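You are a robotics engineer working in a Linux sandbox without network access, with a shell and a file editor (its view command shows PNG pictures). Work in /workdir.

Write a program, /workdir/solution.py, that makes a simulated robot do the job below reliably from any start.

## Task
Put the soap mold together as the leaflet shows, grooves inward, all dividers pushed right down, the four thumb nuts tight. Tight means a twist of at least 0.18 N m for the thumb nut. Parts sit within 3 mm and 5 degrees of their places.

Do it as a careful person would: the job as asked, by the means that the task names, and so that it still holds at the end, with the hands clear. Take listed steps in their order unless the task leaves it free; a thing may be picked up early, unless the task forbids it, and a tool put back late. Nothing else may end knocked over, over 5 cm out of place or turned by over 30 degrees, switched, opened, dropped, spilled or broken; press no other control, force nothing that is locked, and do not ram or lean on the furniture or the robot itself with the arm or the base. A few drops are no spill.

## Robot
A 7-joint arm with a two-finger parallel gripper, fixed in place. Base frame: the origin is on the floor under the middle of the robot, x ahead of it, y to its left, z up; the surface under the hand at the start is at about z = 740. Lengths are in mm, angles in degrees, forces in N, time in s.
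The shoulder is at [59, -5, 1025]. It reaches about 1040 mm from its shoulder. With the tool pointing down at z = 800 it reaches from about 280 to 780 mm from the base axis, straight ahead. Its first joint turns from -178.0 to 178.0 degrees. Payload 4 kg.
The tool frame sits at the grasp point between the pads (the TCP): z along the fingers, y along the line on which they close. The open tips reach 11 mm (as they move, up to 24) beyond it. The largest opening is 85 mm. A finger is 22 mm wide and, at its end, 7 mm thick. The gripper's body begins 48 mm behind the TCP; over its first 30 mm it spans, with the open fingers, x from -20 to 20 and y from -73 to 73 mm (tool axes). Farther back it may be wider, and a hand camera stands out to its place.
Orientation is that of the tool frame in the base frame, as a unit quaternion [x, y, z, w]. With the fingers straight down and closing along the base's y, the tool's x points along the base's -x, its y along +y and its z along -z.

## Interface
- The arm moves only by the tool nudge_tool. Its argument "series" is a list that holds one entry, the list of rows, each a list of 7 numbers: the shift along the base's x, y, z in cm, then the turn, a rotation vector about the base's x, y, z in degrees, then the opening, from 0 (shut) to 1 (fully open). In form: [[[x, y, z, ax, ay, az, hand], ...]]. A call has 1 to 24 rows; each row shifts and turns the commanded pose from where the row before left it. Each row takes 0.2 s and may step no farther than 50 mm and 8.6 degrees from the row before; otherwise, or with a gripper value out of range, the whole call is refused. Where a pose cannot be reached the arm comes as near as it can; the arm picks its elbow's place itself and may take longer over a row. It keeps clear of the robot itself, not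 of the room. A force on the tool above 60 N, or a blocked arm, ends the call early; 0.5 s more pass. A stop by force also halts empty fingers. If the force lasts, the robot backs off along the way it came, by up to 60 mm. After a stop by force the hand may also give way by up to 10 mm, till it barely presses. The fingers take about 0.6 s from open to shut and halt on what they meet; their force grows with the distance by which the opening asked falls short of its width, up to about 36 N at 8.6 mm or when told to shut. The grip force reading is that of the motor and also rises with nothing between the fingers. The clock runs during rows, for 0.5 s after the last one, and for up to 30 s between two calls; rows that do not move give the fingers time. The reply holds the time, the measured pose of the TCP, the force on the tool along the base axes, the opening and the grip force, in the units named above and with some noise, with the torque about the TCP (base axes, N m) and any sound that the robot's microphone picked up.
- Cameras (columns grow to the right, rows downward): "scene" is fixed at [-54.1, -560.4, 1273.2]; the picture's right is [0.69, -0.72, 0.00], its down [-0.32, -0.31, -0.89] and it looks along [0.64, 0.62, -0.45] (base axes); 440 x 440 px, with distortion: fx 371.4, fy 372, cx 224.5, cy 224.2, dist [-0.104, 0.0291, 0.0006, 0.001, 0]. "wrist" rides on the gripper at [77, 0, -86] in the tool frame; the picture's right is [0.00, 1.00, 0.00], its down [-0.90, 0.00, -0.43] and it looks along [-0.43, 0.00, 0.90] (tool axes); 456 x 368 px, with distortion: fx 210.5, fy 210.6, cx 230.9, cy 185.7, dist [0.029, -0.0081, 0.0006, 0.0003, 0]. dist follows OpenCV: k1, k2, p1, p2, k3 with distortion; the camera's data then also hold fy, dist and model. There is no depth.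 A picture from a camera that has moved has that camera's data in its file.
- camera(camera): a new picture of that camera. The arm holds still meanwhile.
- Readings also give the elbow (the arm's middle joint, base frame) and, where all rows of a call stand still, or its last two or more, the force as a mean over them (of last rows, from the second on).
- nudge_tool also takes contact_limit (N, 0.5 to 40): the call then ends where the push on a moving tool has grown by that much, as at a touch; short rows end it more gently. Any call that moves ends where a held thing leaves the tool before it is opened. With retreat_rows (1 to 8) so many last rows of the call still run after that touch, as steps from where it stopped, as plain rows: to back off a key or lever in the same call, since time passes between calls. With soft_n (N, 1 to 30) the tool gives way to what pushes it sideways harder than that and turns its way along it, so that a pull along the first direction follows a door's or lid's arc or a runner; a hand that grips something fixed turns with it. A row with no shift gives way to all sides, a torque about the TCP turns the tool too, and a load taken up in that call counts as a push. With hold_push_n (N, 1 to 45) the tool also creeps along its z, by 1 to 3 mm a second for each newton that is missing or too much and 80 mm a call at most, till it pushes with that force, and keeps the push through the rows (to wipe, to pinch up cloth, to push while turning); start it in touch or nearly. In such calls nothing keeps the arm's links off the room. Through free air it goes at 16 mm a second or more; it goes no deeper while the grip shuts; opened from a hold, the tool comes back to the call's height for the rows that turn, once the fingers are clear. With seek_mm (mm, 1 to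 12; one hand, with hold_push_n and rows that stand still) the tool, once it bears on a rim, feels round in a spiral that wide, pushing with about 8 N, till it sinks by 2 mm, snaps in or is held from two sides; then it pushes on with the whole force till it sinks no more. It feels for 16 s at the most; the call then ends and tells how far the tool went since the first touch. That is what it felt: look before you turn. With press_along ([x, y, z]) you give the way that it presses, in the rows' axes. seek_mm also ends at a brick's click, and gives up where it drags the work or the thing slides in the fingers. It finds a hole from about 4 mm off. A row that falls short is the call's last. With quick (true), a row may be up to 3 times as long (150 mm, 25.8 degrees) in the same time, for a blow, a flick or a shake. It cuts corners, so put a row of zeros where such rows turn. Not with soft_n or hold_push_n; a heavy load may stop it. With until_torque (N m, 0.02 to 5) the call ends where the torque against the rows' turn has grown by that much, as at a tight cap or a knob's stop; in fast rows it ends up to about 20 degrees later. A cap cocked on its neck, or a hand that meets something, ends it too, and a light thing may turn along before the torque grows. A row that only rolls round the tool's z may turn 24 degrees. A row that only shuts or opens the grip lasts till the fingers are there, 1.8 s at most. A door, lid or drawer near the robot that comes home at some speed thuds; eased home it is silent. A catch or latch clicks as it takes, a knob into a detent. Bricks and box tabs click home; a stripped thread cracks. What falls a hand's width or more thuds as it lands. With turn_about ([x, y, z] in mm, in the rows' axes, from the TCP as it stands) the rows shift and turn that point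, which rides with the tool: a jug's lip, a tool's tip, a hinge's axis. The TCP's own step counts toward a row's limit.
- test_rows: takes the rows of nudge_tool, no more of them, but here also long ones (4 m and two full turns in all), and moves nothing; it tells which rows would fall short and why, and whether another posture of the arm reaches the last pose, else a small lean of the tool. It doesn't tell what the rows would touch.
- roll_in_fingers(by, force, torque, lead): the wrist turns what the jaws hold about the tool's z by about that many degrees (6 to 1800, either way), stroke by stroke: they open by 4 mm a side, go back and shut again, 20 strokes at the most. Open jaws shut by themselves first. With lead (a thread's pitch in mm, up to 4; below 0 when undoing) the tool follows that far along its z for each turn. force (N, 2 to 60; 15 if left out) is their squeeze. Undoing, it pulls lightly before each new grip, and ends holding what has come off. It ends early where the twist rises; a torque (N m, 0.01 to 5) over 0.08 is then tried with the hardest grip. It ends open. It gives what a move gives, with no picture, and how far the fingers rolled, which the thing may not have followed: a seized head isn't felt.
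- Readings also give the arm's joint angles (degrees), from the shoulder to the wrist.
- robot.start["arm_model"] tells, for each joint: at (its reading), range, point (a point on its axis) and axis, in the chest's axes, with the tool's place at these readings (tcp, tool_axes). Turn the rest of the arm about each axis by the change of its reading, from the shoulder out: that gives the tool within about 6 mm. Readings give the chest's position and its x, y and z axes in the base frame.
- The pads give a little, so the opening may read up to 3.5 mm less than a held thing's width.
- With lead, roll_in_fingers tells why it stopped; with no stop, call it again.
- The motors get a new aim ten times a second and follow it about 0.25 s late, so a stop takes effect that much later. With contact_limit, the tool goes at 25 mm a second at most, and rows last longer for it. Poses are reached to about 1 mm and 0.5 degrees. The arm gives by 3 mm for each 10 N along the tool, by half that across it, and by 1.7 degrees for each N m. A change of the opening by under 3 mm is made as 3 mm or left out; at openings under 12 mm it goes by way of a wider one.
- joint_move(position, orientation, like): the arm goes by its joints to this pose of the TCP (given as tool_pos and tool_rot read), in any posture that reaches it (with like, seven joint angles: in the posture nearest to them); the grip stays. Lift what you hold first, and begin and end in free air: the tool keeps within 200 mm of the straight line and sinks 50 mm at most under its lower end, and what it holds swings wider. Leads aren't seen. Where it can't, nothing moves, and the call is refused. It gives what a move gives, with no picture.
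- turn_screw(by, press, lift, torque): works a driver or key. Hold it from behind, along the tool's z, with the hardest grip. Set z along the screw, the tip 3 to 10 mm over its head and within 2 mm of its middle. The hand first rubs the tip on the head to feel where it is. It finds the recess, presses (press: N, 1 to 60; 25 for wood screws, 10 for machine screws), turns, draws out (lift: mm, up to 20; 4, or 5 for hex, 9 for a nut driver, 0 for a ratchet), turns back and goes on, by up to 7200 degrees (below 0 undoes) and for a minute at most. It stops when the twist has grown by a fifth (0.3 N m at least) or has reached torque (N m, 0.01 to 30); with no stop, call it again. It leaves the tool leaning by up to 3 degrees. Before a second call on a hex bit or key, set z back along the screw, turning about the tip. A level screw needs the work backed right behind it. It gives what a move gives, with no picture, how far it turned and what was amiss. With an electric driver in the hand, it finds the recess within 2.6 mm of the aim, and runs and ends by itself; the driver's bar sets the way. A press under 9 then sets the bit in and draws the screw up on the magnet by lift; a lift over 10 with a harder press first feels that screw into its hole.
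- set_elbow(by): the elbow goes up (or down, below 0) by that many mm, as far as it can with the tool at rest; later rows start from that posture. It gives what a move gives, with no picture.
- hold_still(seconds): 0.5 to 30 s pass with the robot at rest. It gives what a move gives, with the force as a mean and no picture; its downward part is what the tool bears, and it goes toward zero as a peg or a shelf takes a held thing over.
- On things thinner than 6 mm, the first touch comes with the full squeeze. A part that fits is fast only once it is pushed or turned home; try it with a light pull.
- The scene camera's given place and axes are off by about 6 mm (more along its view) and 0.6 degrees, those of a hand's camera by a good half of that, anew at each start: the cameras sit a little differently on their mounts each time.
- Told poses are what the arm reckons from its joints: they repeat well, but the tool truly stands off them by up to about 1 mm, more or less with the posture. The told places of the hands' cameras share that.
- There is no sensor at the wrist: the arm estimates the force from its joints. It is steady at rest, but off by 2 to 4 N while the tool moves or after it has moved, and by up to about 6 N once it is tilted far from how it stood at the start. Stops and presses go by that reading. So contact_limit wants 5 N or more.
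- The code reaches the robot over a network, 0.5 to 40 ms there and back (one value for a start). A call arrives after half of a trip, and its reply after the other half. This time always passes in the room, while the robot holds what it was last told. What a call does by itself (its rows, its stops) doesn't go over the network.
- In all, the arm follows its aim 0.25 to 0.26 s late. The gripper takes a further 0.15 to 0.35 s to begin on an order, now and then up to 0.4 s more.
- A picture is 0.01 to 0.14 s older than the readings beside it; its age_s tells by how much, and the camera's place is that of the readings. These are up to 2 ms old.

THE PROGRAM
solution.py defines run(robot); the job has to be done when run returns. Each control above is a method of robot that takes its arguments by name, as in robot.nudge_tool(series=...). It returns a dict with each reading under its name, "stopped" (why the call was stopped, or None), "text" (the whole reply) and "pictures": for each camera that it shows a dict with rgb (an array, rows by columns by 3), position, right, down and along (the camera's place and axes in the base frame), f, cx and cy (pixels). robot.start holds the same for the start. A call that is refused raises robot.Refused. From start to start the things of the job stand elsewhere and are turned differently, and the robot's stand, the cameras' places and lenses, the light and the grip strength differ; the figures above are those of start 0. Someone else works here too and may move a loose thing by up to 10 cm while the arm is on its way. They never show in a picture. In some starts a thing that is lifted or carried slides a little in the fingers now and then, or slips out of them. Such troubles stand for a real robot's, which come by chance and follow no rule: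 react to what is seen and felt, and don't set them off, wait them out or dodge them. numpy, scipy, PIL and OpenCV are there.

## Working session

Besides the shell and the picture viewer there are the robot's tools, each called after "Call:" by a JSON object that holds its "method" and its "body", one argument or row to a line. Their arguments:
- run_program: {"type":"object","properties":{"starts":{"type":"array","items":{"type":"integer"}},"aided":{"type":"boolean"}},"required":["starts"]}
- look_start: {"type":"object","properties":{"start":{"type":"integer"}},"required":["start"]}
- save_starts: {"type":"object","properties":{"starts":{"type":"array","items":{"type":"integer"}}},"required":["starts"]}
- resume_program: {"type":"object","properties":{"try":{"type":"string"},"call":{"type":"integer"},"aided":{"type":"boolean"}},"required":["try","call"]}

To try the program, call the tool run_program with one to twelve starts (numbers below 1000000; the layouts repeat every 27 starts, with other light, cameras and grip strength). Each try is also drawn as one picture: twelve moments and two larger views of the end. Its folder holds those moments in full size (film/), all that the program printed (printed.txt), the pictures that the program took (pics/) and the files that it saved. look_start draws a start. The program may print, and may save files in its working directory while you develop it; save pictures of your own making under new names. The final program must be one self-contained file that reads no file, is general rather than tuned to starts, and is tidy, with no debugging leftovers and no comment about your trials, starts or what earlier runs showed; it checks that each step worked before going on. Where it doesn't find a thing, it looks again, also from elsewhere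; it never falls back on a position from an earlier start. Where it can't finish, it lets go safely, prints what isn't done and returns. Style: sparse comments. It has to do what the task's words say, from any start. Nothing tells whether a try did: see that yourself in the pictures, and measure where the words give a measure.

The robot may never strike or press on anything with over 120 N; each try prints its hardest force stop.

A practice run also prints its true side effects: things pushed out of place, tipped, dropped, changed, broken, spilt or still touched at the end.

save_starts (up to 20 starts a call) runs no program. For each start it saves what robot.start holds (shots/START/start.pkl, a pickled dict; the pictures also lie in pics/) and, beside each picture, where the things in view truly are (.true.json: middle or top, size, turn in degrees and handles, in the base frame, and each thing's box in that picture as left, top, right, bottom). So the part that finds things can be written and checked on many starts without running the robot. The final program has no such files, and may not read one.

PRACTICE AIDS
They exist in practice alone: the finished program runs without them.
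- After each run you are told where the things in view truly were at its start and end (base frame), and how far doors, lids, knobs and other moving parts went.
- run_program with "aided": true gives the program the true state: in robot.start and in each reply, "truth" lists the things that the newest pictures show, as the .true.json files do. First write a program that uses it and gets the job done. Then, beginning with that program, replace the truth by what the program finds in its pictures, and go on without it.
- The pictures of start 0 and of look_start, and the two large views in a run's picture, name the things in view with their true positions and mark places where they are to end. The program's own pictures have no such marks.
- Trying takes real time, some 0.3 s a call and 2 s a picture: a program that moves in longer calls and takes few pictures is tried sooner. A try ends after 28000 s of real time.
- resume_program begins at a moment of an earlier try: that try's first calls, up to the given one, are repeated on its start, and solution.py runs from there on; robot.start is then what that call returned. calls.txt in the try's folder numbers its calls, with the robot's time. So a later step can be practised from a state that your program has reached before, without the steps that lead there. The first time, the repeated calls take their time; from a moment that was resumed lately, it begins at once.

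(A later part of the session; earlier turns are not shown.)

```bash
cd /workdir && sed -n 560,810p src/50_job.py
```

```text
                done, part.T = self.graspable(part), start
                room = min(gap(core(moved), p).min() for p in others if p.shape not in (BOARD, RACKS))
                rest = 0.4 * length if done else 350 + max(0, norm(middle(moved)[:2]) - 600) - 2 * min(room, 50) - 0.2 * length
                options.append((cost + rest + self.whim(), tip, hands[0], way))
                if done:
                    break
        if not options:
            raise Trouble(f'the {part.shape.name} lies where the fingers cannot get at it')
        return min(options, key=lambda o: o[0])[1:]

    def push(self, part):
        arm, (tip, T, way) = self.arm, self.plan_push(part)
        self.pushes.append(tip)
        arm.asked = 0.0
        self.go(shifted(T, Z * 45))
        log('  PUSH', describe(part), way, untwist(T))  #DBG
        if arm.move(shifted(T, -Z * 6), step=5, contact_limit=6):
            arm.slide(Z * 1.2)
        start, ahead = arm.T, unit(way)
        for rise in (0, 3, 3):
            arm.slide(rise * (Z - ahead))
            if not arm.slide(ahead * (min(norm(way), 155) - (arm.T - start)[:3, 3] @ ahead), step=5, contact_limit=15):
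                break
        moved = norm((arm.T - start)[:2, 3])
        rep(arm, '  pushed %.0f' % moved, T)  #DBG
        part.T = shifted(part.T, ahead * max(0, moved - 6))
        arm.slide(-4 * ahead)
        arm.slide(Z * 50, step=15)
        self.check_mold()

    def ready(self, part, views, near=None, keep_clear=()):
        """Brings a part that cannot be taken as it lies one step nearer to standing freely."""
        shape, place = part.shape, None
        if shape is NUT:
            G = self.plan_nut_grasp(part)
        elif shape is BATTEN:
            G = self.plan_grasp(part, aslant_grasps())[0] or self.plan_grasp(part, top_grasps(shape))[0]
        else:
            G = None if fallen(part) else self.plan_grasp(part, top_grasps(shape, SKEWS), self.rack_places(shape))[0]
            G = G or self.plan_grasp(part, face_grasps(part), self.rack_places(shape))[0]
        if not G and fallen(part) and shape is not BATTEN:
            places = (list(islice(self.perches(part), 3)) if self.seats[0].part else
                      [T @ laid_flat(part) for T in self.free_places(shape, middle(part), self.obstacles(part))[:60:4]])
            G, place = self.plan_grasp(part, edge_grasps(part), places) if places else (None, None)
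        log('  READY', describe(part), G and (untwist(G.hand), G.opening, G.cost), place is not None)  #DBG
        if not G:
            way = self.way_apart(part)
            return self.push(part) if way is None else self.drag_mold(way)
        self.pick(part, views, G)
        if place is None:
            self.put_back(near, keep_clear)
        else:
            self.lay_down(place)

    def pull_needed(self):
        """How far the mold has to come toward the robot for the hand to stand upright over every stud."""
        for pull in range(0, 250, 2):
            studs = apply(self.base.T, [(x, y - pull, STUD_TOP + 40) for x, y in STUDS])
            if (all(norm(wrist_of(aim(p))) < (724 if pull == 0 else 719) for p in studs)
                    and apply(inv(self.board), studs)[:, 1].max() < (145 if pull == 0 else 130)):
                return pull
        raise Trouble('the mold stands out of reach')

    def bring_near(self):
        pull = self.pull_needed()
        if pull:
            self.drag_mold(-Y * pull)

    def drag_mold(self, way):
        """Clears nuts out of the way and drags the mold by its near side; the way is given in the mold's frame."""
        arm, swept = self.arm, Part(BASE, self.base.T @ pose(way))
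        log('DRAG', way)  #DBG
        for _ in range(8):
            nuts = [p for p in self.loose if p.shape is NUT and gap(middle(p), swept) < NUT_R + 14]
            if not nuts:
                break
            self.ready(*self.inspect(nuts[0]), None, [swept])
        self.check_mold()
        T, arm.asked = self.mold_hand(), SIDE.width + 18
        self.go(shifted(T, Z * 40))
        if arm.move(T, step=12, contact_limit=12):
            raise Trouble('the fingers met something beside the near side')
        arm.grip(0)
        start = arm.T
        arm.slide(self.base.T[:3, :3] @ (way + unit(way)), step=6)
        rep(arm, '  pulled', arm.aimed)  #DBG
        self.shift_mold(shifted(self.base.T, (arm.T - start)[:3, 3] * [1, 1, 0]))
        arm.move(arm.T)
        arm.grip(SIDE.width + 18)
        arm.slide(Z * 50, step=20)
        self.check_mold()

    # ------------------------------------------------------------ seating

    def aim_of(self, seat, like):
        """The seat's pose, taken from the parts that it engages, and turned the way of `like`."""
        T = self.base.T @ seat.T
        holders = {END: (SIDE, [(s * END_X, 5, 0) for s in (-1, 1)]), LONG: (END, [(s * LONG_Y, 1.5, 0) for s in (-1, 1)]),
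                   CROSS: (LONG, [(s * CROSS_X, 0, 0) for s in (-1, 0, 1)])}
        if seat.shape in holders:
            shape, marks = holders[seat.shape]
            a, b = (min(apply(p.T, np.add(marks, Z * 0.8 * WALL_H)), key=lambda w: norm(w - T[:3, 3]))
                    for p in self.placed if p.shape is shape)
            skew = wrap(2 * (heading(b - a) - yaw_of(T))) / 2
            T = flat(*(a + b)[:2] / 2, T[2, 3], yaw_of(T) + skew * (0.3 if seat.shape is CROSS else 1))
        if seat.shape is SIDE:
            T = T @ flat(0, -0.3, 0)
        if seat.shape is NUT:
            return flat(*T[:3, 3], heading(T[:3, 3] - SHOULDER))
        return T if T[:3, 0] @ like[:3, 0] > 0 else T @ HALF_TURN

    def rest_of(self, seat, goal):
        return shifted(goal, (self.base.T @ seat.T)[:3, :3] @ seat.rest)

    def hover(self, seat, like):
        """Brings the held part over its rest and checks that the mold is there; gives the seat's pose."""
        for _ in range(4):
            goal = self.aim_of(seat, like)
            if not reachable(shifted(goal, Z * (seat.rims[0] + 5)) @ inv(self.grip), 732):
                raise Trouble('the mold has been moved out of reach')
            T = shifted(self.rest_of(seat, goal), Z * headroom(seat.shape)) @ inv(self.grip)
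            self.go(raised(T, 0), max(TRAVEL_Z, T[2, 3]))
            view = self.look_with_part()
            log('   true', truth_of(TRUE_NAME[seat.shape], self.held.T[:3, 3]), 'mine', middle(self.held))  #DBG
            if self.mold_stayed(view):
                return goal
            self.check_mold()
        raise Trouble('the mold keeps moving')

    def look_with_part(self):
        """Takes a picture, and corrects the grip if it shows a side or batten clearly elsewhere in the fingers."""
        view = self.look()
        if self.held.shape not in (SIDE, BATTEN):
            return view
        pinch, tries, view.carried = self.pinch(), [], []
        for angle, along in product((0, -6, 6, -12, 12), (0, -8, 8, -16, 16)):
            tries.append(Part(self.held.shape, self.held.T @ pose(pinch, turn(Y * angle)) @ pose(along * X - pinch)))
            fit([view], tries[-1:], (6, 0.3, 3, 0.3, 4, 0.3), (), (7, 4, 2.5, 1.5), FIXED)
            if tries[0].support > 0.65:
                break
        best = max(tries, key=lambda p: p.support * min(1, p.seen / (tries[0].seen + 1)))
        off, view.carried = untwist(inv(self.held.T) @ best.T), [best]
        log('   in hand %.2f %.2f' % (tries[0].support, best.support), off)  #DBG
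        if best.support > 0.7 and (abs(off[0]) > 2.5 or abs(off[4]) > 5):
            self.grip = self.grip @ twist(off * (1, 0, 1, 0, 1, 0))
            log('   MISGRIP')  #DBG
        return view

    def pinch(self):
        """The middle of the pads' hold, in the held part's frame."""
        shape, hand = self.held.shape, inv(self.grip)
        z = shape.height - min(16, shape.height / 2)
        return hand[:3, 3] + hand[:3, 2] * (z - hand[2, 3]) / hand[2, 2]

    def pivot(self, angle):
        """Takes into account that the held part has turned between the pads."""
        self.grip = self.grip @ pose(self.pinch(), turn(Y * angle)) @ pose(-self.pinch())

    def settle(self, rest):
        """Presses the held part level on a rest, which tells how it sits in the fingers; mends a slid grip."""
        arm, shape = self.arm, self.held.shape
        for _ in range(3):
            T = rest @ inv(self.grip)
            arm.move(shifted(T, Z * min(arm.aimed[2, 3] - T[2, 3], headroom(shape) - 5)))
            touched = arm.move(shifted(T, -Z * 10), step=5, contact_limit=10)
            self.check_held()
            if not touched:
                return False
            arm.slide(-Z * 6, step=3)
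            x = untwist(inv(arm.T @ self.grip) @ rest)
            self.pivot(x[4])
            self.grip = self.grip @ flat(0, 0, rest[2, 3] - (arm.T @ self.grip)[2, 3])
            slid = (inv(self.grip) - inv(self.full_grip))[2, 3]
            log('   settle', x, 'slid %.1f' % slid, 'F', arm.force)  #DBG
            arm.move(shifted(arm.T, -Z * 0.5))
            if -3.5 < slid < min(10, shape.height / 3):
                arm.slide(Z * 5)
                return True
            arm.grip(max(shape.width + 6, 12.5))
            arm.slide(-Z * (slid - 1), step=5, contact_limit=8)
            arm.grip(0)
            self.grip = self.grip @ flat(0, 0, rest[2, 3] - (arm.T @ self.grip)[2, 3])
            log('   REGRIP', arm.opening)  #DBG
            self.check_held()
            arm.slide(Z * 5)
        return False

    def straighten(self):
        """Levels the held part lengthwise on the near side's top."""
        rest = self.handiest([self.base.T @ flat(0, -STUD_Y, BASE_H + WALL_H, yaw) for yaw in (0, 180)])
        self.go(shifted(rest, Z * headroom(self.held.shape)) @ inv(self.grip))
        return self.settle(rest)

    def lags(self, tip):
        """How much higher than commanded the held part's two tips are."""
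        tips = apply(self.grip, [(tip, 0, 0), (-tip, 0, 0)])
        return (apply(self.arm.T, tips) - apply(self.arm.aimed, tips))[:, 2]

    def height_over(self, goal):
        return (self.arm.T @ self.grip)[2, 3] - goal[2, 3]

    def feel_in(self, seat, goal, first, shove=0.0):
        """Feels one tip after the other past each rim and pushes the part home; tells whether it went.

        Once the first tip is in its groove it is drawn against the bottom, by shove more than should be needed.
        """
        arm, tip = self.arm, seat.tip
        along, across, heights = 0.0, np.zeros(2), np.full(2, seat.rims[0] + 4.0)

        def hand(dx=0.0, dy=0.0):
            sway = across + dy
            slope = np.degrees(np.array([0, heights[1] - heights[0], sway[0] - sway[1]]) / (2 * tip))
            return goal @ pose((along + dx, sway.mean(), heights.mean()), turn(slope)) @ inv(self.grip)

        def passes(i, rim, path):
            swing = [(0, 0)] * 3 + (GROOVE_SWING if seat.lead else HOLE_SWING) + [(0, 0)] * 2
            for moves in (zip(np.r_[2, 2, np.linspace(-1.2, -3.3, len(swing) - 2)], swing), [(-min(6.0, rim - 1), (0, 0))]):
                for height, (dx, dy) in moves:
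                    heights[i] = rim + height
                    path.append(hand(dx, dy if seat.lead else dy * np.eye(2)[i]))
                arm.follow(path)
                path, lag = [], self.lags(tip)[i]
                log('    feel', rim, i, height, np.array([along, across[i]]), 'lag', self.lags(tip), 'F', arm.force)  #DBG
                if lag > 1.6:
                    lever_arm, yielded = (1 - 2 * i) * tip - self.pinch()[0], max(0.0, -height - lag - 0.6)
                    self.pivot(-np.degrees(0.7 * yielded * lever_arm / max(abs(lever_arm), tip) ** 2))
                    return False
            return True

        def sinks(rim, rock):
            if rock:
                heights[:] = self.height_over(goal) - 2.5
                arm.follow([hand(0, rock * np.sin(a) * np.array([1, -1])) for a in np.arange(17) * np.pi / 4])
            for depth in (9, 12):
                heights[:] = max(rim - depth, 1)
                arm.follow([hand()])
            log('    step %.1f' % heights[0], 'rock', rock, 'lag', self.lags(tip), 'F', arm.force)  #DBG
            return self.lags(tip).max() < 2.6

        arm.move(shifted(arm.aimed, Z * max(0.0, hand()[2, 3] - arm.aimed[2, 3])), hand(), step=15)
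        for rim in seat.rims:
            heights[:] = rim + 2.5
            if arm.move(hand(), step=5, contact_limit=10):
                return False
            for i in (first, 1 - first):
                away = 2 * i - 1
                centre = (along + away * (seat.lead if i == first else 2 * seat.lead + shove), across[i])
                for back, aside in GROOVE_FEELERS if seat.lead else HOLE_FEELERS[:None if rim == seat.rims[0] else 13]:
                    heights[i] = rim + 2
                    lifted = hand()
                    along, across[i] = centre[0] + back * away, centre[1] + aside
```

```bash
cd /workdir && cat src/30_search.py
```

```text
# ---------------------------------------------------------------- searching

CELL = 2.0
RING = np.array([turn(Z * angle) @ X for angle in range(0, 360, 30)])
WORK_AREA = (280.0, -600.0, 960.0, 800.0)
# log(green / red), log(blue / green), least and greatest brightness
COLOURS = {'base': (-0.02, -0.04, 150, 999), 'side': (-0.38, -0.47, 45, 170), 'end': (-0.38, -0.47, 45, 170),
           'long divider': (-0.01, -0.03, 110, 999), 'cross divider': (0.16, 0.07, 70, 999),
           'batten': (-0.28, -0.23, 25, 190), 'nut': (0.0, 0.0, 0, 100)}


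def likeness(rgb, shape):
    warm, yellow, darkest, lightest = COLOURS[shape.name]
    r, g, b = cv2.split(cv2.log(rgb + 4))
    light = rgb.mean(2)
    return (np.exp(-((g - r - warm) / 0.16) ** 2 - ((b - g - yellow) / 0.18) ** 2)
            * np.clip(np.minimum(light - darkest, lightest - light) / 20 + 1, 0, 1))


class Plan:
    """The views laid into one level plane: where they agree on edges and on a part's colour."""

    def __init__(self, views, shape, z, area):
        self.corner = np.array(area[:2])
        x, y = np.meshgrid(*[np.arange(a, b, 4 * CELL) + 2 * CELL for a, b in zip(area, area[2:])], indexing='ij')
        grid, size = np.stack([x, y, 0 * x + z], -1), (4 * x.shape[1], 4 * x.shape[0])
        total, count = np.zeros((3, *size[::-1]), np.float32), 1e-3
        for view in views:
            uv, seen = view.project(grid)
            seen[seen] = ~view.hidden(grid[seen], [])
            if not seen.any():
                continue
            seen = cv2.resize(seen.astype(np.float32), size) > 0.9
            rgb, novel = (cv2.remap(m, cv2.resize(uv.astype(np.float32), size), None, cv2.INTER_LINEAR)
                          for m in (view.soft, view.novel))
            gx, gy = (cv2.Sobel(cv2.log(rgb + 12), -1, *d, scale=1 / 8) for d in ((0, 1), (1, 0)))
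            xx, yy, xy = (cv2.GaussianBlur(cv2.transform(m, np.ones((1, 3))), (3, 3), 0)
                          for m in (gx * gx, gy * gy, gx * gy))
            scale = novel / (xx + yy + 0.004)
            total += np.array([(yy - xx) * scale, -2 * xy * scale, likeness(rgb, shape)]) * seen
            count = count + seen.astype(np.float32)
        self.margin = int((shape.length / 2 + 30) / CELL)
        self.cos, self.sin, self.colour = np.pad(total / count, [(0, 0)] + [(self.margin,) * 2] * 2, 'edge')
        self.size = total.shape[1:]

    def mean(self, layer, offsets):
        """For each cell, the mean of the layer at these offsets from it."""
        out = np.zeros(self.size, np.float32)
        for i, j in np.round(np.asarray(offsets) / CELL).astype(int) + self.margin:
            out += layer[i:i + self.size[0], j:j + self.size[1]]
        return out / len(offsets)

    def peaks(self, score, count, least, apart):
        for _ in range(count):
            cell = np.unravel_index(score.argmax(), score.shape)
            if score[cell] < least:
                return
            yield cell, self.corner + (np.array(cell) + 0.5) * CELL
            cv2.circle(score, (int(cell[1]), int(cell[0])), int(apart / CELL), 0, -1)

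    def rectangles(self, length, width, count):
        """Middles and headings of the best matches to a rectangle."""
        along, across = np.linspace(-0.5, 0.5, 10) * (length - 8), np.array([-0.3, 0.3]) * width
        flanks = [(u, s * width / 2) for u in along for s in (-1, 1)]
        tips = [(s * length / 2, v) for v in across for s in (-1, 1)]
        beyond = [(s * (length / 2 + 10), v) for v in across for s in (-1, 1)]
        face = [(u, across[i % 2] * (width > 8)) for i, u in enumerate(along)]
        best, yaws = np.zeros(self.size, np.float32), np.zeros(self.size, np.float32)
        for yaw in np.linspace(0, 180, int(length / 3), endpoint=False):
            R, a = turn(Z * yaw)[:2, :2].T, np.radians(2 * yaw)
            edge = self.cos * np.float32(np.cos(a)) + self.sin * np.float32(np.sin(a))
            score = (np.maximum(self.mean(edge, flanks @ R) - 0.15 * self.mean(edge, tips @ R), 0)
                     * (self.mean(self.colour, face @ R) - 0.15 * self.mean(self.colour, beyond @ R)))
            yaws[score > best] = yaw
            best = np.maximum(best, score)
        return [(*xy, yaws[cell]) for cell, xy in self.peaks(best, count, 0.12, 24)]

    def discs(self, radius, count):
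        ring = RING[:, :2]
        inside = self.mean(self.colour, np.r_[ring[::2] * 0.4 * radius, ring * 0.7 * radius])
        score = inside - 1.2 * self.mean(self.colour, ring * (radius + 12))
        return [(*xy, 0.0) for _, xy in self.peaks(score, count, 0.2, 1.7 * radius)]


HALF_TURN = flat(0, 0, 0, 180)
# rough height of the top of a loose part, and how loosely it may lie (mm and degrees)
RESTING = {SIDE: (792.0, (6, 6, 5, 2, 2, 3)), END: (793.0, (6, 6, 4, 1.5, 1.5, 3)),
           LONG: (794.0, (6, 3, 2, 1, 1, 3)), CROSS: (794.0, (6, 3, 2, 1, 1, 3)),
           BATTEN: (755.0, (8, 8, 6, 12, 4, 4)), NUT: (760.0, (5, 5, 6, 20, 20, 0))}


def around(point, reach):
    return (point[0] - reach, point[1] - reach, point[0] + reach, point[1] + reach)


def middle(part):
    return apply(part.T, (0, 0, part.shape.height / 2))


def gap(points, part):
    """Distances of these points from the part's bulk."""
    local, boxes = apply(inv(part.T), points)[..., None, :], part.shape.boxes
    return np.linalg.norm(np.maximum(np.maximum(boxes[:, 0] - local, local - boxes[:, 1]), 0), axis=-1).min(-1)


def core(part):
    """Points spread over the middle plane of a part."""
    s = part.shape
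    across = (Y if s.width > s.height else Z) * (max(s.width, s.height) / 2 - 8)
    line = np.linspace(-1, 1, 15)[:, None] * X * (s.length / 2 - 8) + Z * s.height / 2
    return apply(part.T, np.r_[line - across, line, line + across])


def overlap(a, b):
    return (gap(core(a) + 3 * Z, b) < 0.25 * min(a.shape.width, a.shape.height) + 1).sum() > 2


def credible(part, scene):
    """Whether enough of a fitted part is in sight, and it is not sunk into anything."""
    return (part.support > 0.4 and part.seen > 15 + 0.6 * part.shape.length
            and apply(part.T, part.shape.points)[:, 2].min() > TABLE_Z - 6 and not any(overlap(part, p) for p in scene))


def standing(part, views, scene):
    """How well the views bear out a part: by its edges, if they are not other parts' edges, and by its colour."""
    if not credible(part, scene):
        return 0.0
    pixels = [np.round(v.outline(part, scene)[2]).astype(int).T for v in views]
    novel = np.concatenate([v.novel[rows, columns] for v, (columns, rows) in zip(views, pixels)]).mean()
    colours = np.vstack([v.colours(core(part), scene) for v in views] + [np.zeros((1, 3), np.float32)])
    return (part.support * np.sqrt(min(1, part.seen / (1.5 * part.shape.length + 60))) * min(1, 0.35 + novel)
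            * min(1, 0.4 + likeness(colours[None], part.shape).mean()))


def poise(part, props):
    """A factor against a part that is neither plainly seen nor borne on all sides by the table or the props, if given."""
    if not props or part.support > 0.8 and part.seen > 2 * part.shape.length:
        return 1.0
    own, theirs = apply(part.T, part.shape.points), np.vstack([apply(p.T, p.shape.points) for p in props])
    feet = np.r_[own[np.min([own[:, 2] - TABLE_Z] + [gap(own, p) for p in props], axis=0) < 5], theirs[gap(theirs, part) < 3]]
    return 1.0 if len(feet) and ((feet - middle(part)) @ RING.T).max(0).min() > -6 else 0.6


def fallen(part):
    return part.shape is not NUT and tilt_of(part.T) > 20


def about_middle(shape, vector):
    return pose(Z * shape.height / 2, turn(vector)) @ flat(0, 0, -shape.height / 2)


def ways_round(part):
    """The poses of a part that differ only in where its grooves or slots are."""
    turns = {SIDE: [Z], END: [Z], LONG: [X], CROSS: [X]}.get(part.shape, [])
    return [part.T] + [part.T @ about_middle(part.shape, 180 * axis) for axis in turns]


def nut_rests(nut, views, floor):
    """For each way in which a nut may lie about here, the pose that best fills the nut-coloured patches.

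    Gives that pose, its slack and a merit.
    """
    centre, half, play = middle(nut), 24, 12
    cells = np.moveaxis(np.mgrid[-half - play:half + play + 1, -half - play:half + play + 1, 0:1][..., 0], 0, -1) + centre
    patches = []
    for view in views:
        uv, seen = view.project(cells)
        seen[seen] = ~view.hidden(cells[seen], [])
        if seen[half + play, half + play]:
            rgb = cv2.remap(view.soft, uv.astype(np.float32), None, cv2.INTER_LINEAR)
            patch = np.maximum(likeness(rgb, NUT), np.clip((45 - rgb.mean(2)) / 15, 0, 0.5)) - 0.5
            patches.append((view.eye[:3, 3], (patch * seen).astype(np.float32)))
    ring = np.c_[np.cos(np.arange(16) * np.pi / 8), np.sin(np.arange(16) * np.pi / 8), np.zeros(16)]
    # blur takes about a millimetre off a patch
    drums = [np.r_[ring * (r - 1) + Z * (z + 1), ring * (r - 1) + Z * (NUT_H - 1)] for r, z in ((COLLAR_R, 0), (NUT_R, COLLAR_H))]

    def match(height, way, tilt):
        T, score = pose((*centre[:2], height), turn(Z * way) @ turn(Y * tilt)) @ flat(0, 0, -NUT_H / 2), np.zeros((1, 1))
        for eye, patch in patches:
            mask = np.zeros((2 * half + 1,) * 2, np.uint8)
            for rays in (apply(T, drum) - eye for drum in drums):
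                shadow = (eye + rays * (centre[2] - eye[2]) / rays[:, 2:] - centre)[:, 1::-1] + half
                cv2.fillConvexPoly(mask, cv2.convexHull(np.int32(16 * shadow)), 1, shift=4)
            score = score + cv2.matchTemplate(patch, mask.astype(np.float32), cv2.TM_CCORR) / (len(patches) * np.pi * NUT_R ** 2)
        return score.max(), shifted(T, (*np.subtract(np.unravel_index(score.argmax(), score.shape), play), 0))

    levels = {floor(centre[:2] + 10 * r[:2]) for r in ring[::4]}
    ways = [([(z + NUT_H / 2, 0, tilt) for z in levels], (2, 2, 0.2, 0.3, 0.3, 0), 0.11) for tilt in (0, 180)]
    ways += [([(z + NUT_R - 0.3, quarter + way, 90) for z in levels for way in range(-45, 45, 15)], (0.3, 2, 2, 8, 1, 0), 0.11)
             for quarter in range(0, 360, 90)]
    ways += [([(min(levels) + 9 + tilt / 15, way, abs(over - tilt)) for tilt in (20, 42) for way in range(0, 360, 45)],
              (3, 3, 3, 15, 15, 0), 0) for over in (0, 180)]
    rests = [(*max((match(*w) for w in poses), key=lambda m: m[0]), slack, bonus) for poses, slack, bonus in ways]
    best = max(r[0] for r in rests)
    return [(T, slack, bonus + 3 * (score - best)) for score, T, slack, bonus in rests]


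def refine(part, views, scene, floor):
    """Fits a loose part, trying the ways round that a rough search can't tell apart."""
    shape, tries = part.shape, []
    slack = RESTING[shape][1] if tilt_of(part.T) < 3 or shape is BATTEN else (5, 5, 5, 6, 4, 4)
    starts = [(T, slack, -0.1 * (tilt_of(T) > 150)) for T in ways_round(part)]
    for T, slack, merit in nut_rests(part, views, floor) if shape is NUT else starts:
        tries.append(Part(shape, T))
        fit(views, tries[-1:], slack, scene, (4, 2.5, 1.5, 1.5), FIXED)
        tries[-1].slack, tries[-1].merit = slack, tries[-1].support + merit
        log('      try', describe(tries[-1]), '%.2f' % merit) if VERBOSE else 0  #DBG
    return max(tries, key=lambda p: p.merit)


def fallen_guesses(shape, views, area):
    """Poses to try for a fallen part, from its outline at several levels."""
    size = (0, shape.width, shape.height)
    for z in (755, 770, 790, 810, 830, 855):
        plan = Plan(views, shape, z, area)
        for rolls in ((90, 50, -50), (20, -20), (0,)):
            for x, y, yaw in plan.rectangles(shape.length, np.abs(turn(X * rolls[0])[1]) @ size, 3):
                for roll, pitch in product(rolls, (0, -10, 10, -20, 20) if z > 760 else (0,)):
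                    T = flat(x, y, z - 0.4 * np.abs(turn(X * roll)[2]) @ size - shape.height / 2, yaw)
                    yield T @ about_middle(shape, Y * pitch) @ about_middle(shape, X * roll)


def find_fallen(shape, views, area, scene, props):
    """The likeliest part of this shape in the area, in whatever way it has come to lie; may be none."""
    plain = slab(shape.name, shape.length, shape.width, shape.height)

    def fitted(model, T, slack=(10, 10, 10, 20, 8, 8), reaches=(9, 6, 4, 2.5, 1.5)):
        part = Part(model, T)
        fit(views, [part], slack, scene, reaches, FIXED)
        part.merit, part.slack = standing(part, views, scene) * poise(part, props), slack
        return part

    def leaders(parts, count):
        kept = []
        for part in sorted(parts, key=lambda p: -p.merit):
            if len(kept) < count and all(gap(core(part), p).max() > 3 for p in kept):
                kept.append(part)
        for p in kept[:6 * VERBOSE]: log('     try', describe(p), '%.2f' % p.merit, poise(p, props))  #DBG
        return kept

    tries = [fitted(plain, T) for T in fallen_guesses(shape, views, area)]
    for count in (5, 3):
        for part in leaders(tries, count):
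            level = unit(inv(part.T)[:3, :3] @ np.cross(Z, part.T[:3, 0]))
            for s in (-1, 1):
                tries += [fitted(plain, T) for T in [part.T @ flat(s * 20, 0, 0), shifted(part.T, s * 12 * Z)] + [
                    part.T @ about_middle(shape, s * vector) for vector in (20 * X, 8 * level, 16 * level)]]
    starts = [T for p in leaders(tries, 3) for T in ways_round(Part(shape, p.T @ about_middle(shape, 180 * X * (p.T[2, 2] < 0))))]
    best = max((fitted(shape, T @ flat(x, 0, 0), (10, 5, 5, 6, 4, 4), (6, 4, 2.5, 1.5, 1.5))
                for T in starts for x in (0, -14, 14, -28, 28)), key=lambda p: p.merit, default=None)
    log('    fallen', best and describe(best), best and '%.2f' % best.merit)  #DBG
    return [best] if best and best.merit > 0.45 else []


def find(shape, views, area, scene, floor, count, props=()):
    """The likeliest loose parts of this shape in the area, the best first. Nothing in scene is found.

    With props, the things that it may lie on, a part is also looked for as fallen.
    """
    z = RESTING[shape][0]
    for view in views if props else ():
        view.explain(scene)
    plan = Plan(views, shape, z, area)
    known = sum(p.shape is shape for p in scene)
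    guesses = (plan.discs(NUT_R, count + known + 4) if shape is NUT
               else plan.rectangles(shape.length, shape.width, count + known + 3))
    guesses = [Part(shape, flat(x, y, z - shape.height, yaw)) for x, y, yaw in guesses]
    found = []

    def admit(part):
        rivals = [p for p in found if overlap(part, p) or overlap(p, part)]
        if all(part.merit > p.merit for p in rivals):
            found[:] = [p for p in found if p not in rivals] + [part]

    for rank, part in enumerate(g for g in guesses if not any(overlap(g, p) for p in scene)):
        part = refine(part, views, scene + [p for p in found if not overlap(part, p)], floor)
        part.merit = part.support - 0.1 * rank if shape is NUT else standing(part, views, scene) - 0.02 * rank
        log('    cand', describe(part))  #DBG
        if credible(part, scene) and (shape is NUT or part.merit > 0.33):
            admit(part)
    sure = [p for p in found if p.support > 0.75]
    if props and shape is not NUT and len(sure) < count:
        for part in find_fallen(shape, views, area, scene + sure, props):
            admit(part)
    return sorted(found, key=lambda p: -p.merit)[:count]


def slid(part, views, scene):
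    """The best fit of a long part among places along its length, where its flanks fit equally well."""
    tries = [Part(part.shape, T @ flat(x, 0, 0)) for T in ways_round(part) for x in (-24, -16, -8, 8, 16, 24)]
    for other in tries:
        fit(views, [other], part.slack, scene, (4, 2.5, 1.5, 1.5), FIXED)
        other.slack = part.slack
    return max([part] + tries, key=lambda p: (p.support - 0.08 * (p is not part)) * min(1, p.seen / (0.8 * part.seen + 1)))


def facing(part, views, scene):
    """How much better the views, each on its own, show a board's grooves where they are taken to be than opposite."""
    scene, score, weight = [p for p in scene if p is not part], 0.0, 1e-6
    for view in views:
        rivals = [Part(part.shape, T) for T in ways_round(part)]
        for rival in rivals:
            fit([view], [rival], (1.5, 1.5, 0.5, 0.3, 0.3, 0.5), scene, (3, 2, 1.5, 1.5), FIXED)
            lights = [np.log(view.colours(apply(rival.T, notch), scene) + 5).mean(1) for notch in part.shape.notches]
            rival.merit = rival.support + 0.12 * sum(abs(c[0] - c[1:].mean()) for c in lights if len(c) == 3)
        seen = min(p.seen for p in rivals)
        score, weight = score + seen * (rivals[0].merit - rivals[1].merit), weight + seen
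    log('   facing %.2f' % (score / weight))  #DBG
    return score / weight


def calibrate(views, rough):
    """Corrects the camera's mount, which all views share; gives the base, with the support of its worst view."""
    mount, hands = views[0].mount, [v.hand for v in views]

    def trial(start, T):
        mount[:], base = start, Part(BASE, T)
        fit(views, [base], (20, 20, 0.2, 0.05, 0.05, 10), reaches=(10, 7, 4, 3, 2, 1.5, 1.5),
            mount_error=(4, 4, 4, 0.4, 0.4, 0.4))
        singles = [Part(BASE, base.T) for _ in views]
        for view, hand, single in zip(views, hands, singles):
            fit([view], [single], FIXED, reaches=(1.5,), view_error=FIXED)
            view.hand = hand
        worst = min(p.support for p in singles)
        base.merit, base.support = 2 * base.support + worst, worst
        log('   calibrate', describe(base), base.merit, np.array([p.support for p in singles]))  #DBG
        return base, mount.copy()

    starts = [(shifted(mount, (x, y, 0)), shifted(rough.T, hands[0][:3, :3] @ (x, y, 0) * [1, 1, 0]))
              for x, y in product((0, -6, 6), repeat=2)]
    tries = sorted((trial(*start) for start in starts), key=lambda t: -t[0].merit)
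    tries += [trial(start, base.T) for base, start in tries[:3]]
    base, mount[:] = max(tries, key=lambda t: t[0].merit)
    return base


def merged(parts):
    """One rigid part, in the frame of the first, for parts that stand square to it."""
    whole = Shape('mold', 300.0, 204.0, STUD_TOP)
    for part in parts:
        T, s = inv(parts[0].T) @ part.T, part.shape
        whole.add(apply(T, s.points), s.tangents @ T[:3, :3].T)
        whole.barrels += [(*apply(T, (x, y, 0))[:2], r, z0 + T[2, 3], z1 + T[2, 3]) for x, y, r, z0, z1 in s.barrels]
        boxes = np.sort(apply(T, s.boxes), axis=1)
        whole.boxes = np.r_[whole.boxes, boxes + [[0.3], [-0.3]]]
    return Part(whole, parts[0].T)
```

```bash
cd /workdir && cat src/00_head.py src/10_shapes.py src/20_vision.py
```

```text
"""Assembles the soap mold: sides, ends, long dividers, cross dividers, battens, thumb nuts.

Parts are found with the wrist camera by fitting their edge models. Lengths are in mm, angles in
degrees, poses are 4 x 4 matrices in the base frame.
"""
from collections import Counter, namedtuple
from contextlib import suppress
from copy import copy
from itertools import islice, product

import cv2
import numpy as np
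from numpy.linalg import inv
from scipy.ndimage import gaussian_filter1d
from scipy.optimize import linprog
from scipy.spatial.transform import Rotation

X, Y, Z = np.eye(3)


def turn(vector):
    return Rotation.from_rotvec(np.asarray(vector, float), degrees=True).as_matrix()


def rotvec(R):
    return Rotation.from_matrix(R[:3, :3]).as_rotvec(degrees=True)


def pose(p=(0, 0, 0), R=np.eye(3)):
    T = np.eye(4)
    T[:3, :3], T[:3, 3] = R, p
    return T


def flat(x, y, z, yaw=0.0):
    return pose((x, y, z), turn(Z * yaw))


def apply(T, points):
    return np.asarray(points, float) @ T[:3, :3].T + T[:3, 3]


def shifted(T, by):
    return pose(T[:3, 3] + by, T[:3, :3])


def heading(v):
    return float(np.degrees(np.arctan2(v[1], v[0])))


def yaw_of(T):
    return heading(T[:3, 0])


def tilt_of(T):
    return float(np.degrees(np.arccos(np.clip(T[2, 2], -1, 1))))


def wrap(angle):
    return (angle + 180) % 360 - 180


def norm(v):
    return float(np.linalg.norm(v))


def unit(v):
    return v / np.maximum(np.linalg.norm(v, axis=-1, keepdims=True), 1e-9)


# ---------------------------------------------------------------- shapes
# A part's origin is the middle of its underside; x runs along it and its grooves face +y.

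TABLE_Z, BOARD_Z = 740.0, 749.0
BASE_H, WALL_H, BATTEN_H, NUT_H, RAIL_H = 18.0, 45.0, 10.0, 15.0, 14.0
STUD_X, STUD_Y, STUD_TOP = 129.5, 92.0, 88.0
STUD_STEPS = np.array([STUD_TOP, 69.0])
END_X, LONG_Y, CROSS_X = 115.3, 28.0, 56.0
HOLE_R, NUT_R, COLLAR_R, COLLAR_H = 4.0, 13.7, 7.8, 4.2
LINER = (220.4, 164.4)
STUDS = [(sx * STUD_X, sy * STUD_Y) for sx in (-1, 1) for sy in (-1, 1)]


class Shape:
    """Points on a part's edges with their directions, and boxes that stand for its bulk."""

    def __init__(self, name, length, width, height):
        self.name, self.length, self.width, self.height = name, length, width, height
        self.points, self.tangents = np.zeros((0, 3)), np.zeros((0, 3))
        self.boxes, self.barrels, self.notches = np.zeros((0, 2, 3)), [], []

    def add(self, points, tangents):
        self.points = np.vstack([self.points, points])
        self.tangents = np.vstack([self.tangents, tangents])

    def line(self, a, b):
        a, b = np.array(a, float), np.array(b, float)
        size = norm(b - a)
        count = max(2, int(size / 2 if size < 12 else 3 + size / 5))
        margin = min(1.5, 0.35 * size) / size
        self.add(a + np.linspace(margin, 1 - margin, count)[:, None] * (b - a),
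                 np.tile((b - a) / size, (count, 1)))

    def loop(self, corners, z):
        for a, b in zip(corners, corners[1:] + corners[:1]):
            self.line((*a, z), (*b, z))

    def circle(self, x, y, z, radius, count):
        a = np.arange(count) * 2 * np.pi / count
        self.add(np.c_[x + radius * np.cos(a), y + radius * np.sin(a), 0 * a + z],
                 np.c_[-np.sin(a), np.cos(a), 0 * a])

    def prism(self, corners, height):
        self.loop(corners, height)
        self.loop(corners, 0.0)
        for c in corners:
            self.line((*c, 0), (*c, height))

    def box(self, x0, x1, y0, y1, z0, z1):
        self.boxes = np.r_[self.boxes, [[[x0, y0, z0], [x1, y1, z1]]]]


def rectangle(length, width):
    x, y = length / 2, width / 2
    return [(-x, -y), (x, -y), (x, y), (-x, y)]


def spans(length, gaps, gap):
    cuts = [-length / 2] + [g + s * gap / 2 for g in gaps for s in (-1, 1)] + [length / 2]
    return list(zip(cuts[::2], cuts[1::2]))


def grooved_board(name, length, width, at, groove, depth, holes=()):
    s, y = Shape(name, length, width, WALL_H), width / 2
    corners = rectangle(length, width)[:3]
    for g in (at, -at):
        corners += [(g + groove / 2, y), (g + groove / 2, y - depth),
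                    (g - groove / 2, y - depth), (g - groove / 2, y)]
        s.notches.append([(g + k * (groove / 2 + 3.5), y - depth / 2 + 0.2, WALL_H + 0.3) for k in (0, -1, 1)])
    s.prism(corners + [(-length / 2, y)], WALL_H)
    s.box(-length / 2, length / 2, -y, y - depth, 0, WALL_H)
    for a, b in spans(length, (-at, at), groove):
        s.box(a, b, -y, y, 0, WALL_H)
    for x in holes:
        s.circle(x, 0, WALL_H, HOLE_R, 16)
    return s


def divider(name, length, slots, upward, slot=4.6, width=4.0):
    s, y, half = Shape(name, length, width, WALL_H), width / 2, WALL_H / 2
    cut, whole = (WALL_H, 0.0) if upward else (0.0, WALL_H)
    s.loop(rectangle(length, width), whole)
    s.box(-length / 2, length / 2, -y, y, min(whole, half), max(whole, half))
    for a, b in spans(length, slots, slot):
        corners = [(a, -y), (b, -y), (b, y), (a, y)]
        s.loop(corners, cut)
        s.box(a, b, -y, y, 0, WALL_H)
        for c in corners:
            s.line((*c, cut), (*c, whole if abs(c[0]) == length / 2 else half))
    return s


def slab(name, length, width, height):
    s = Shape(name, length, width, height)
    s.prism(rectangle(length, width), height)
    s.box(-length / 2, length / 2, -width / 2, width / 2, 0, height)
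    return s


def batten_shape():
    s = slab('batten', 204.0, 34.0, BATTEN_H)
    for x in (-STUD_Y, STUD_Y):
        s.circle(x, 0, BATTEN_H, HOLE_R, 16)
    return s


def base_shape():
    s = slab('base', 300.0, 204.0, BASE_H)
    s.loop(rectangle(*LINER), BASE_H + 0.2)
    s.barrels = [(x, y, 3.0, STUD_TOP - 24, STUD_TOP - 3) for x, y in STUDS]
    return s


def nut_shape(hole=3.0):
    s = Shape('nut', 2 * NUT_R, 2 * NUT_R, NUT_H)
    for z, radius in ((0, hole), (0, COLLAR_R), (COLLAR_H, COLLAR_R), (COLLAR_H, NUT_R), (NUT_H, NUT_R), (NUT_H, hole)):
        s.circle(0, 0, z, radius, 6 + int(2 * radius))
    s.barrels = [(0, 0, NUT_R, COLLAR_H + 1.5, NUT_H - 1.5)]
    for a in np.radians([15, 30, 45, 60, 75]):
        for radius, z0, z1 in ((COLLAR_R, 0, COLLAR_H + 0.2), (NUT_R, COLLAR_H, NUT_H)):
            s.box(-radius * np.cos(a), radius * np.cos(a), -radius * np.sin(a), radius * np.sin(a), z0, z1)
    return s


def blocks(name, boxes):
    s = Shape(name, 0, 0, 0)
    for x0, x1, y0, y1, z0, z1 in boxes:
        s.box(x0, x1, y0, y1, z0, z1)
        s.loop([(x0, y0), (x1, y0), (x1, y1), (x0, y1)], z1)
    return s


# in the frame of the board's top, whose y points away from the robot
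BOARD = blocks('board', [(-440, 440, -170, 170, TABLE_Z - BOARD_Z, 0)])
RACKS = blocks('racks', [(x0, x1, s * y - 8, s * y + 8, 0, RAIL_H)
                         for x0, x1, y in ((180, 372, 68), (-375, -290, 60)) for s in (-1, 1)])
RACK_SLOTS = {'end': (-355, -310), 'long divider': (200, 238), 'cross divider': (276, 314, 352)}
TABLE_AREA = (-560, -222, 600, 195)
POSTS = blocks('studs', [(x - 3, x + 3, y - 3, y + 3, 0, STUD_TOP) for x, y in STUDS])
BASE = base_shape()
SIDE = grooved_board('side', 300.0, 20.0, END_X, 11.2, 5.0, (-STUD_X, STUD_X))
END = grooved_board('end', 173.0, 10.0, LONG_Y, 5.0, 3.5)
LONG = divider('long divider', 226.0, (-CROSS_X, 0, CROSS_X), True)
CROSS = divider('cross divider', 162.0, (-LONG_Y, LONG_Y), False)
BATTEN = batten_shape()
NUT = nut_shape()


# ---------------------------------------------------------------- edge fitting

VIEW_ERROR = np.array([0.3, 0.3, 0.3, 0.05, 0.05, 0.05])
FIXED = np.zeros(6)


def tip_length(opening):
    """How far the fingertips reach beyond the TCP at this opening."""
    return float(np.interp(opening, [0, 20, 40, 60, 85], [24.3, 23.6, 21.8, 18.4, 11.0]))


def gripper_shape(opening):
    s, y, tip = Shape('gripper', 0, 0, 0), opening / 2, tip_length(opening)
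    for side in (-1, 1):
        s.box(-13.5, 13.5, *sorted((side * (y - 1.5), side * (y + 11))), -50, tip + 2)
        s.box(-13.5, 13.5, *sorted((side * (y - 1.5), side * (y + 19))), -50, tip - 12)
        s.box(-22, 22, *sorted((side * (y - 6), side * 85)), -100, tip - 36)
    s.box(-22, 22, -55, 55, -120, -46)
    return s


class Part:
    def __init__(self, shape, T):
        self.shape, self.T = shape, T
        self.support, self.seen, self.spread = 0.0, 0, np.full(6, np.inf)
        self.merit, self.slack = 0.0, FIXED


class View:
    """A wrist picture, taken with the hand at `hand` and the camera at `mount` on the hand."""

    def __init__(self, picture, hand, opening, mount):
        self.hand, self.mount, self.carried = hand, mount, []
        self.focal = np.array([picture['f'], picture.get('fy', picture['f'])])
        self.centre = np.array([picture['cx'], picture['cy']])
        self.dist = np.array(picture.get('dist', np.zeros(5)), float)
        self.rgb = np.asarray(picture['rgb'], np.float32)
        self.gripper = gripper_shape(opening)
        self.soft = cv2.GaussianBlur(self.rgb, (3, 3), 0.6)
        self.novel = np.ones(self.rgb.shape[:2], np.float32)

    @property
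    def eye(self):
        return self.hand @ self.mount

    def project(self, points):
        """Pixels of these points, and which of them lie in the picture."""
        c = apply(inv(self.eye), points)
        depth = np.maximum(c[..., 2], 1.0)
        x, y = np.clip(c[..., 0] / depth, -1.5, 1.5), np.clip(c[..., 1] / depth, -1.5, 1.5)
        k1, k2, p1, p2, k3 = self.dist
        r = x * x + y * y
        g = 1 + r * (k1 + r * (k2 + r * k3))
        uv = np.stack([x * g + 2 * p1 * x * y + p2 * (r + 2 * x * x),
                       y * g + p1 * (r + 2 * y * y) + 2 * p2 * x * y], -1) * self.focal + self.centre
        size = np.array(self.rgb.shape[1::-1])
        return uv, (c[..., 2] > 25) & (uv > 4).all(-1) & (uv < size - 5).all(-1)

    def hidden(self, points, parts):
        eye, out = self.eye[:3, 3], np.zeros(len(points), bool)
        for shape, T in [(p.shape, p.T) for p in parts + self.carried] + [(self.gripper, self.hand)] if len(points) else ():
            start, ends = (eye - T[:3, 3]) @ T[:3, :3], (points - T[:3, 3]) @ T[:3, :3]
            low, high = shape.boxes[:, 0] + 0.1, shape.boxes[:, 1] - 0.1
            if ((np.maximum(start, ends.max(0)) < low.min(0)) | (np.minimum(start, ends.min(0)) > high.max(0))).any():
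                continue
            ray = (ends - start + 1e-9).T[:, None]
            a, b = (low - start).T[..., None] / ray, (high - start).T[..., None] / ray
            enter, leave = np.minimum(a, b).max(0), np.maximum(a, b).min(0)
            out |= ((enter < leave) & (enter < 1) & (leave > 0)).any(0)
        return out

    def colours(self, points, parts):
        """The colours at those of the points that are in sight."""
        uv, seen = self.project(points)
        u, v = np.round(uv[seen & ~self.hidden(points, parts)]).astype(int).T
        return self.soft[v, u]

    def outline(self, part, scene):
        """The part's visible edge points: own coordinates, directions, pixels and pixel normals."""
        s, eye = part.shape, apply(inv(part.T), self.eye[:3, 3])
        points, tangents = [s.points], [s.tangents]
        for x, y, radius, z0, z1 in s.barrels:
            across = np.cross(unit(np.array([x - eye[0], y - eye[1], 0])), Z) * radius
            axis = np.linspace((x, y, z0), (x, y, z1), 6)
            points += [axis - across, axis + across]
            tangents += [np.tile(Z, (12, 1))]
        points, tangents = np.vstack(points), np.vstack(tangents)
        world = apply(part.T, points)
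        uv, keep = self.project(world)
        keep[keep] = ~self.hidden(world[keep], [part] + [p for p in scene if p is not part])
        points, tangents, uv = points[keep], tangents[keep], uv[keep]
        along = self.project(apply(part.T, points + 0.2 * tangents))[0] - uv
        keep = np.linalg.norm(along, axis=1) > 0.03
        return points[keep], tangents[keep], uv[keep], unit(along[keep])[:, ::-1] * [1, -1]

    def explain(self, scene):
        """Marks the pixels whose edges belong to these parts."""
        self.novel = np.ones_like(self.novel)
        for part in scene:
            for uv, normal in zip(*self.outline(part, scene)[2:]):
                ends = np.round(uv + np.outer((-2, 2), (normal[1], -normal[0]))).astype(np.int32)
                cv2.polylines(self.novel, [ends], False, 0, 5)

    def edges(self, uv, normal, reach):
        """Offset and relative strength of the colour edge nearest to each pixel along its normal."""
        steps = np.arange(-reach - 2, reach + 2.01, 0.5)
        along = normal[:, ::-1] * [-1, 1]
        profile = 0
        for side in (-1, 0, 1):
            at = (uv + side * along)[:, None] + normal[:, None] * steps[:, None]
            profile = profile + cv2.remap(self.rgb, at.astype(np.float32), None, cv2.INTER_CUBIC,
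                                          borderMode=cv2.BORDER_REPLICATE) / 3
        slope = 2 * np.linalg.norm(gaussian_filter1d(profile, 1.3, axis=1, order=1, mode='nearest'), axis=2)
        peak = (slope >= np.roll(slope, 1, 1)) & (slope > np.roll(slope, -1, 1)) & (np.abs(steps) <= reach)
        merit = np.minimum(slope, 30) * peak * np.exp(-(steps / reach) ** 2)
        i, k = np.clip(merit.argmax(1), 1, len(steps) - 2), np.arange(len(uv))
        a, b, c = slope[k, i - 1], slope[k, i], slope[k, i + 1]
        offset = steps[i] + 0.25 * np.clip((a - c) / np.minimum(a - 2 * b + c, -1e-6), -1, 1)
        return offset, b * peak[k, i] / (3 + 0.02 * profile[k, i].mean(1))


def crowded(uv, normal):
    """Edge points that lie too near to a parallel edge to be told from it."""
    d = uv[:, None] - uv[None]
    across = np.abs((d * normal[:, None]).sum(2))
    return ((across > 0.5) & (across < 2.8) & ((d ** 2).sum(2) < 36) & (np.abs(normal @ normal.T) > 0.98)).any(1)


def twist(x):
    return pose(x[:3], turn(x[3:]))


def untwist(T):
    return np.r_[T[:3, 3], rotvec(T)]


def lever(gradient, points):
    return np.c_[gradient, np.radians(np.cross(points, gradient))]


def fit(views, parts, slack, scene=(), reaches=(6, 4, 2.5, 2, 1.5, 1.5), view_error=VIEW_ERROR, mount_error=FIXED):
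    """Moves the parts (and the views, a little) until the model edges lie on the pictures' edges.

    slack holds the deviations to expect of a part along and about its own axes. With mount_error
    the camera's mount, which all views share, is corrected as well.
    """
    scene = list(parts) + [p for p in scene if p not in parts]
    n, m = len(parts), len(views)
    sigma = np.r_[np.broadcast_to(slack, (n, 6)).ravel(), np.tile(view_error, m), mount_error] + 1e-4
    first, told, mount = [p.T for p in parts], [v.hand for v in views], views[0].mount
    told_mount = mount.copy()
    for reach in reaches:
        found = []
        for j, view in enumerate(views):
            for i, part in enumerate(parts):
                points, tangents, uv, normal = view.outline(part, scene)
                if len(points):
                    offset, strength = view.edges(uv, normal, reach)
                    found.append((i, j, points, np.abs(tangents).argmax(1), normal, uv + normal * offset[:, None],
                                  np.where(crowded(uv, normal), 0.1, 1), strength))
        for _ in range(3):
            state = np.concatenate([untwist(inv(a) @ p.T) for a, p in zip(first, parts)]
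                                   + [untwist(inv(a) @ v.hand) for a, v in zip(told, views)]
                                   + [untwist(inv(told_mount) @ mount)])
            H, g = np.diag(sigma ** -2), state / sigma ** 2
            seen, good = np.zeros((n, 3)), np.zeros((n, 3))
            for i, j, points, axis, normal, edge, weight, strength in found:
                view, T = views[j], parts[i].T
                world = apply(T, points)
                miss = ((view.project(world)[0] - edge) * normal).sum(1)
                c = apply(inv(view.eye), world)
                slope = np.c_[normal, -(normal * c[:, :2]).sum(1) / c[:, 2]] * view.focal[0] / c[:, 2:]
                out = slope @ view.eye[:3, :3].T
                J = np.c_[lever(out @ T[:3, :3], points),
                          -lever(out @ view.hand[:3, :3], apply(inv(view.hand), world)), -lever(slope, c)]
                w = weight * np.clip(strength - 0.6, 0, 1.5) / (1 + (miss / max(0.3, reach / 4)) ** 2) ** 2 / 0.24
                at = np.r_[6 * i:6 * i + 6, 6 * (n + j):6 * (n + j) + 6, 6 * (n + m):6 * (n + m) + 6]
                H[np.ix_(at, at)] += J.T @ (J * w[:, None])
                g[at] += J.T @ (w * miss)
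                seen[i] += np.bincount(axis, weight, 3)
                good[i] += np.bincount(axis, weight * (np.abs(miss) < 0.75) * (strength > 0.8), 3)
            step = -np.linalg.solve(H, g).reshape(-1, 6)
            mount[:] = mount @ twist(step[-1])
            for part, x in zip(parts, step):
                part.T = part.T @ twist(x)
            for view, x in zip(views, step[n:]):
                view.hand = view.hand @ twist(x)
    spread = np.sqrt(np.diag(np.linalg.inv(H))).reshape(-1, 6)
    for i, part in enumerate(parts):
        share = np.sqrt(seen[i]) + 1e-6
        part.seen, part.spread = int(seen[i].sum()), spread[i]
        part.support = float((good[i] / share).sum() / share.sum())
```

```bash
cd /workdir && ls runs | sed 's/_start.*//' | sort | uniq -c | tail -20; for d in runs/03[1-8]_start*; do echo -n "$(basename $d): "; grep -h "PRESS nut" $d/printed.txt | sed 's/.*nut//' | tr -d '[]\n'; echo; done | tail -70
```

```text
     12 019
      6 020
      8 021
      6 022
      5 023
     12 024
      1 025
      1 026
      1 027
      1 028
      1 029
      1 030
     12 031
      1 032
     10 033
     10 034
      4 035
      1 036
     10 037
     10 038
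031_start35: 
031_start36: 
031_start37: 
031_start38: 
031_start39: 
031_start40: 
031_start41: 
031_start42: 
031_start43: 
031_start44: 
031_start45: 
031_start46: 
032_start39: 
033_start500: 
033_start501: 
033_start502: 
033_start503: 
033_start504: 
033_start505: 
033_start506: 
033_start507: 
033_start508: 
033_start509: 
034_start502: 
034_start503: 
034_start508: 
034_start512: 
034_start513: 
034_start514: 
034_start515: 
034_start516: 
034_start517: 
034_start518: 
035_start502: 
035_start512: 
035_start513: 
035_start516: 
036_start513: 
037_start501: 
037_start506: 
037_start508: 
037_start513: 
037_start514: 
037_start519: 
037_start520: 
037_start521: 
037_start522: 
037_start523: 
038_start540: 
038_start545: 
038_start551: 
038_start552: 
038_start555: 
038_start556: 
038_start560: 
038_start561: 
038_start562: 
038_start566: 
```

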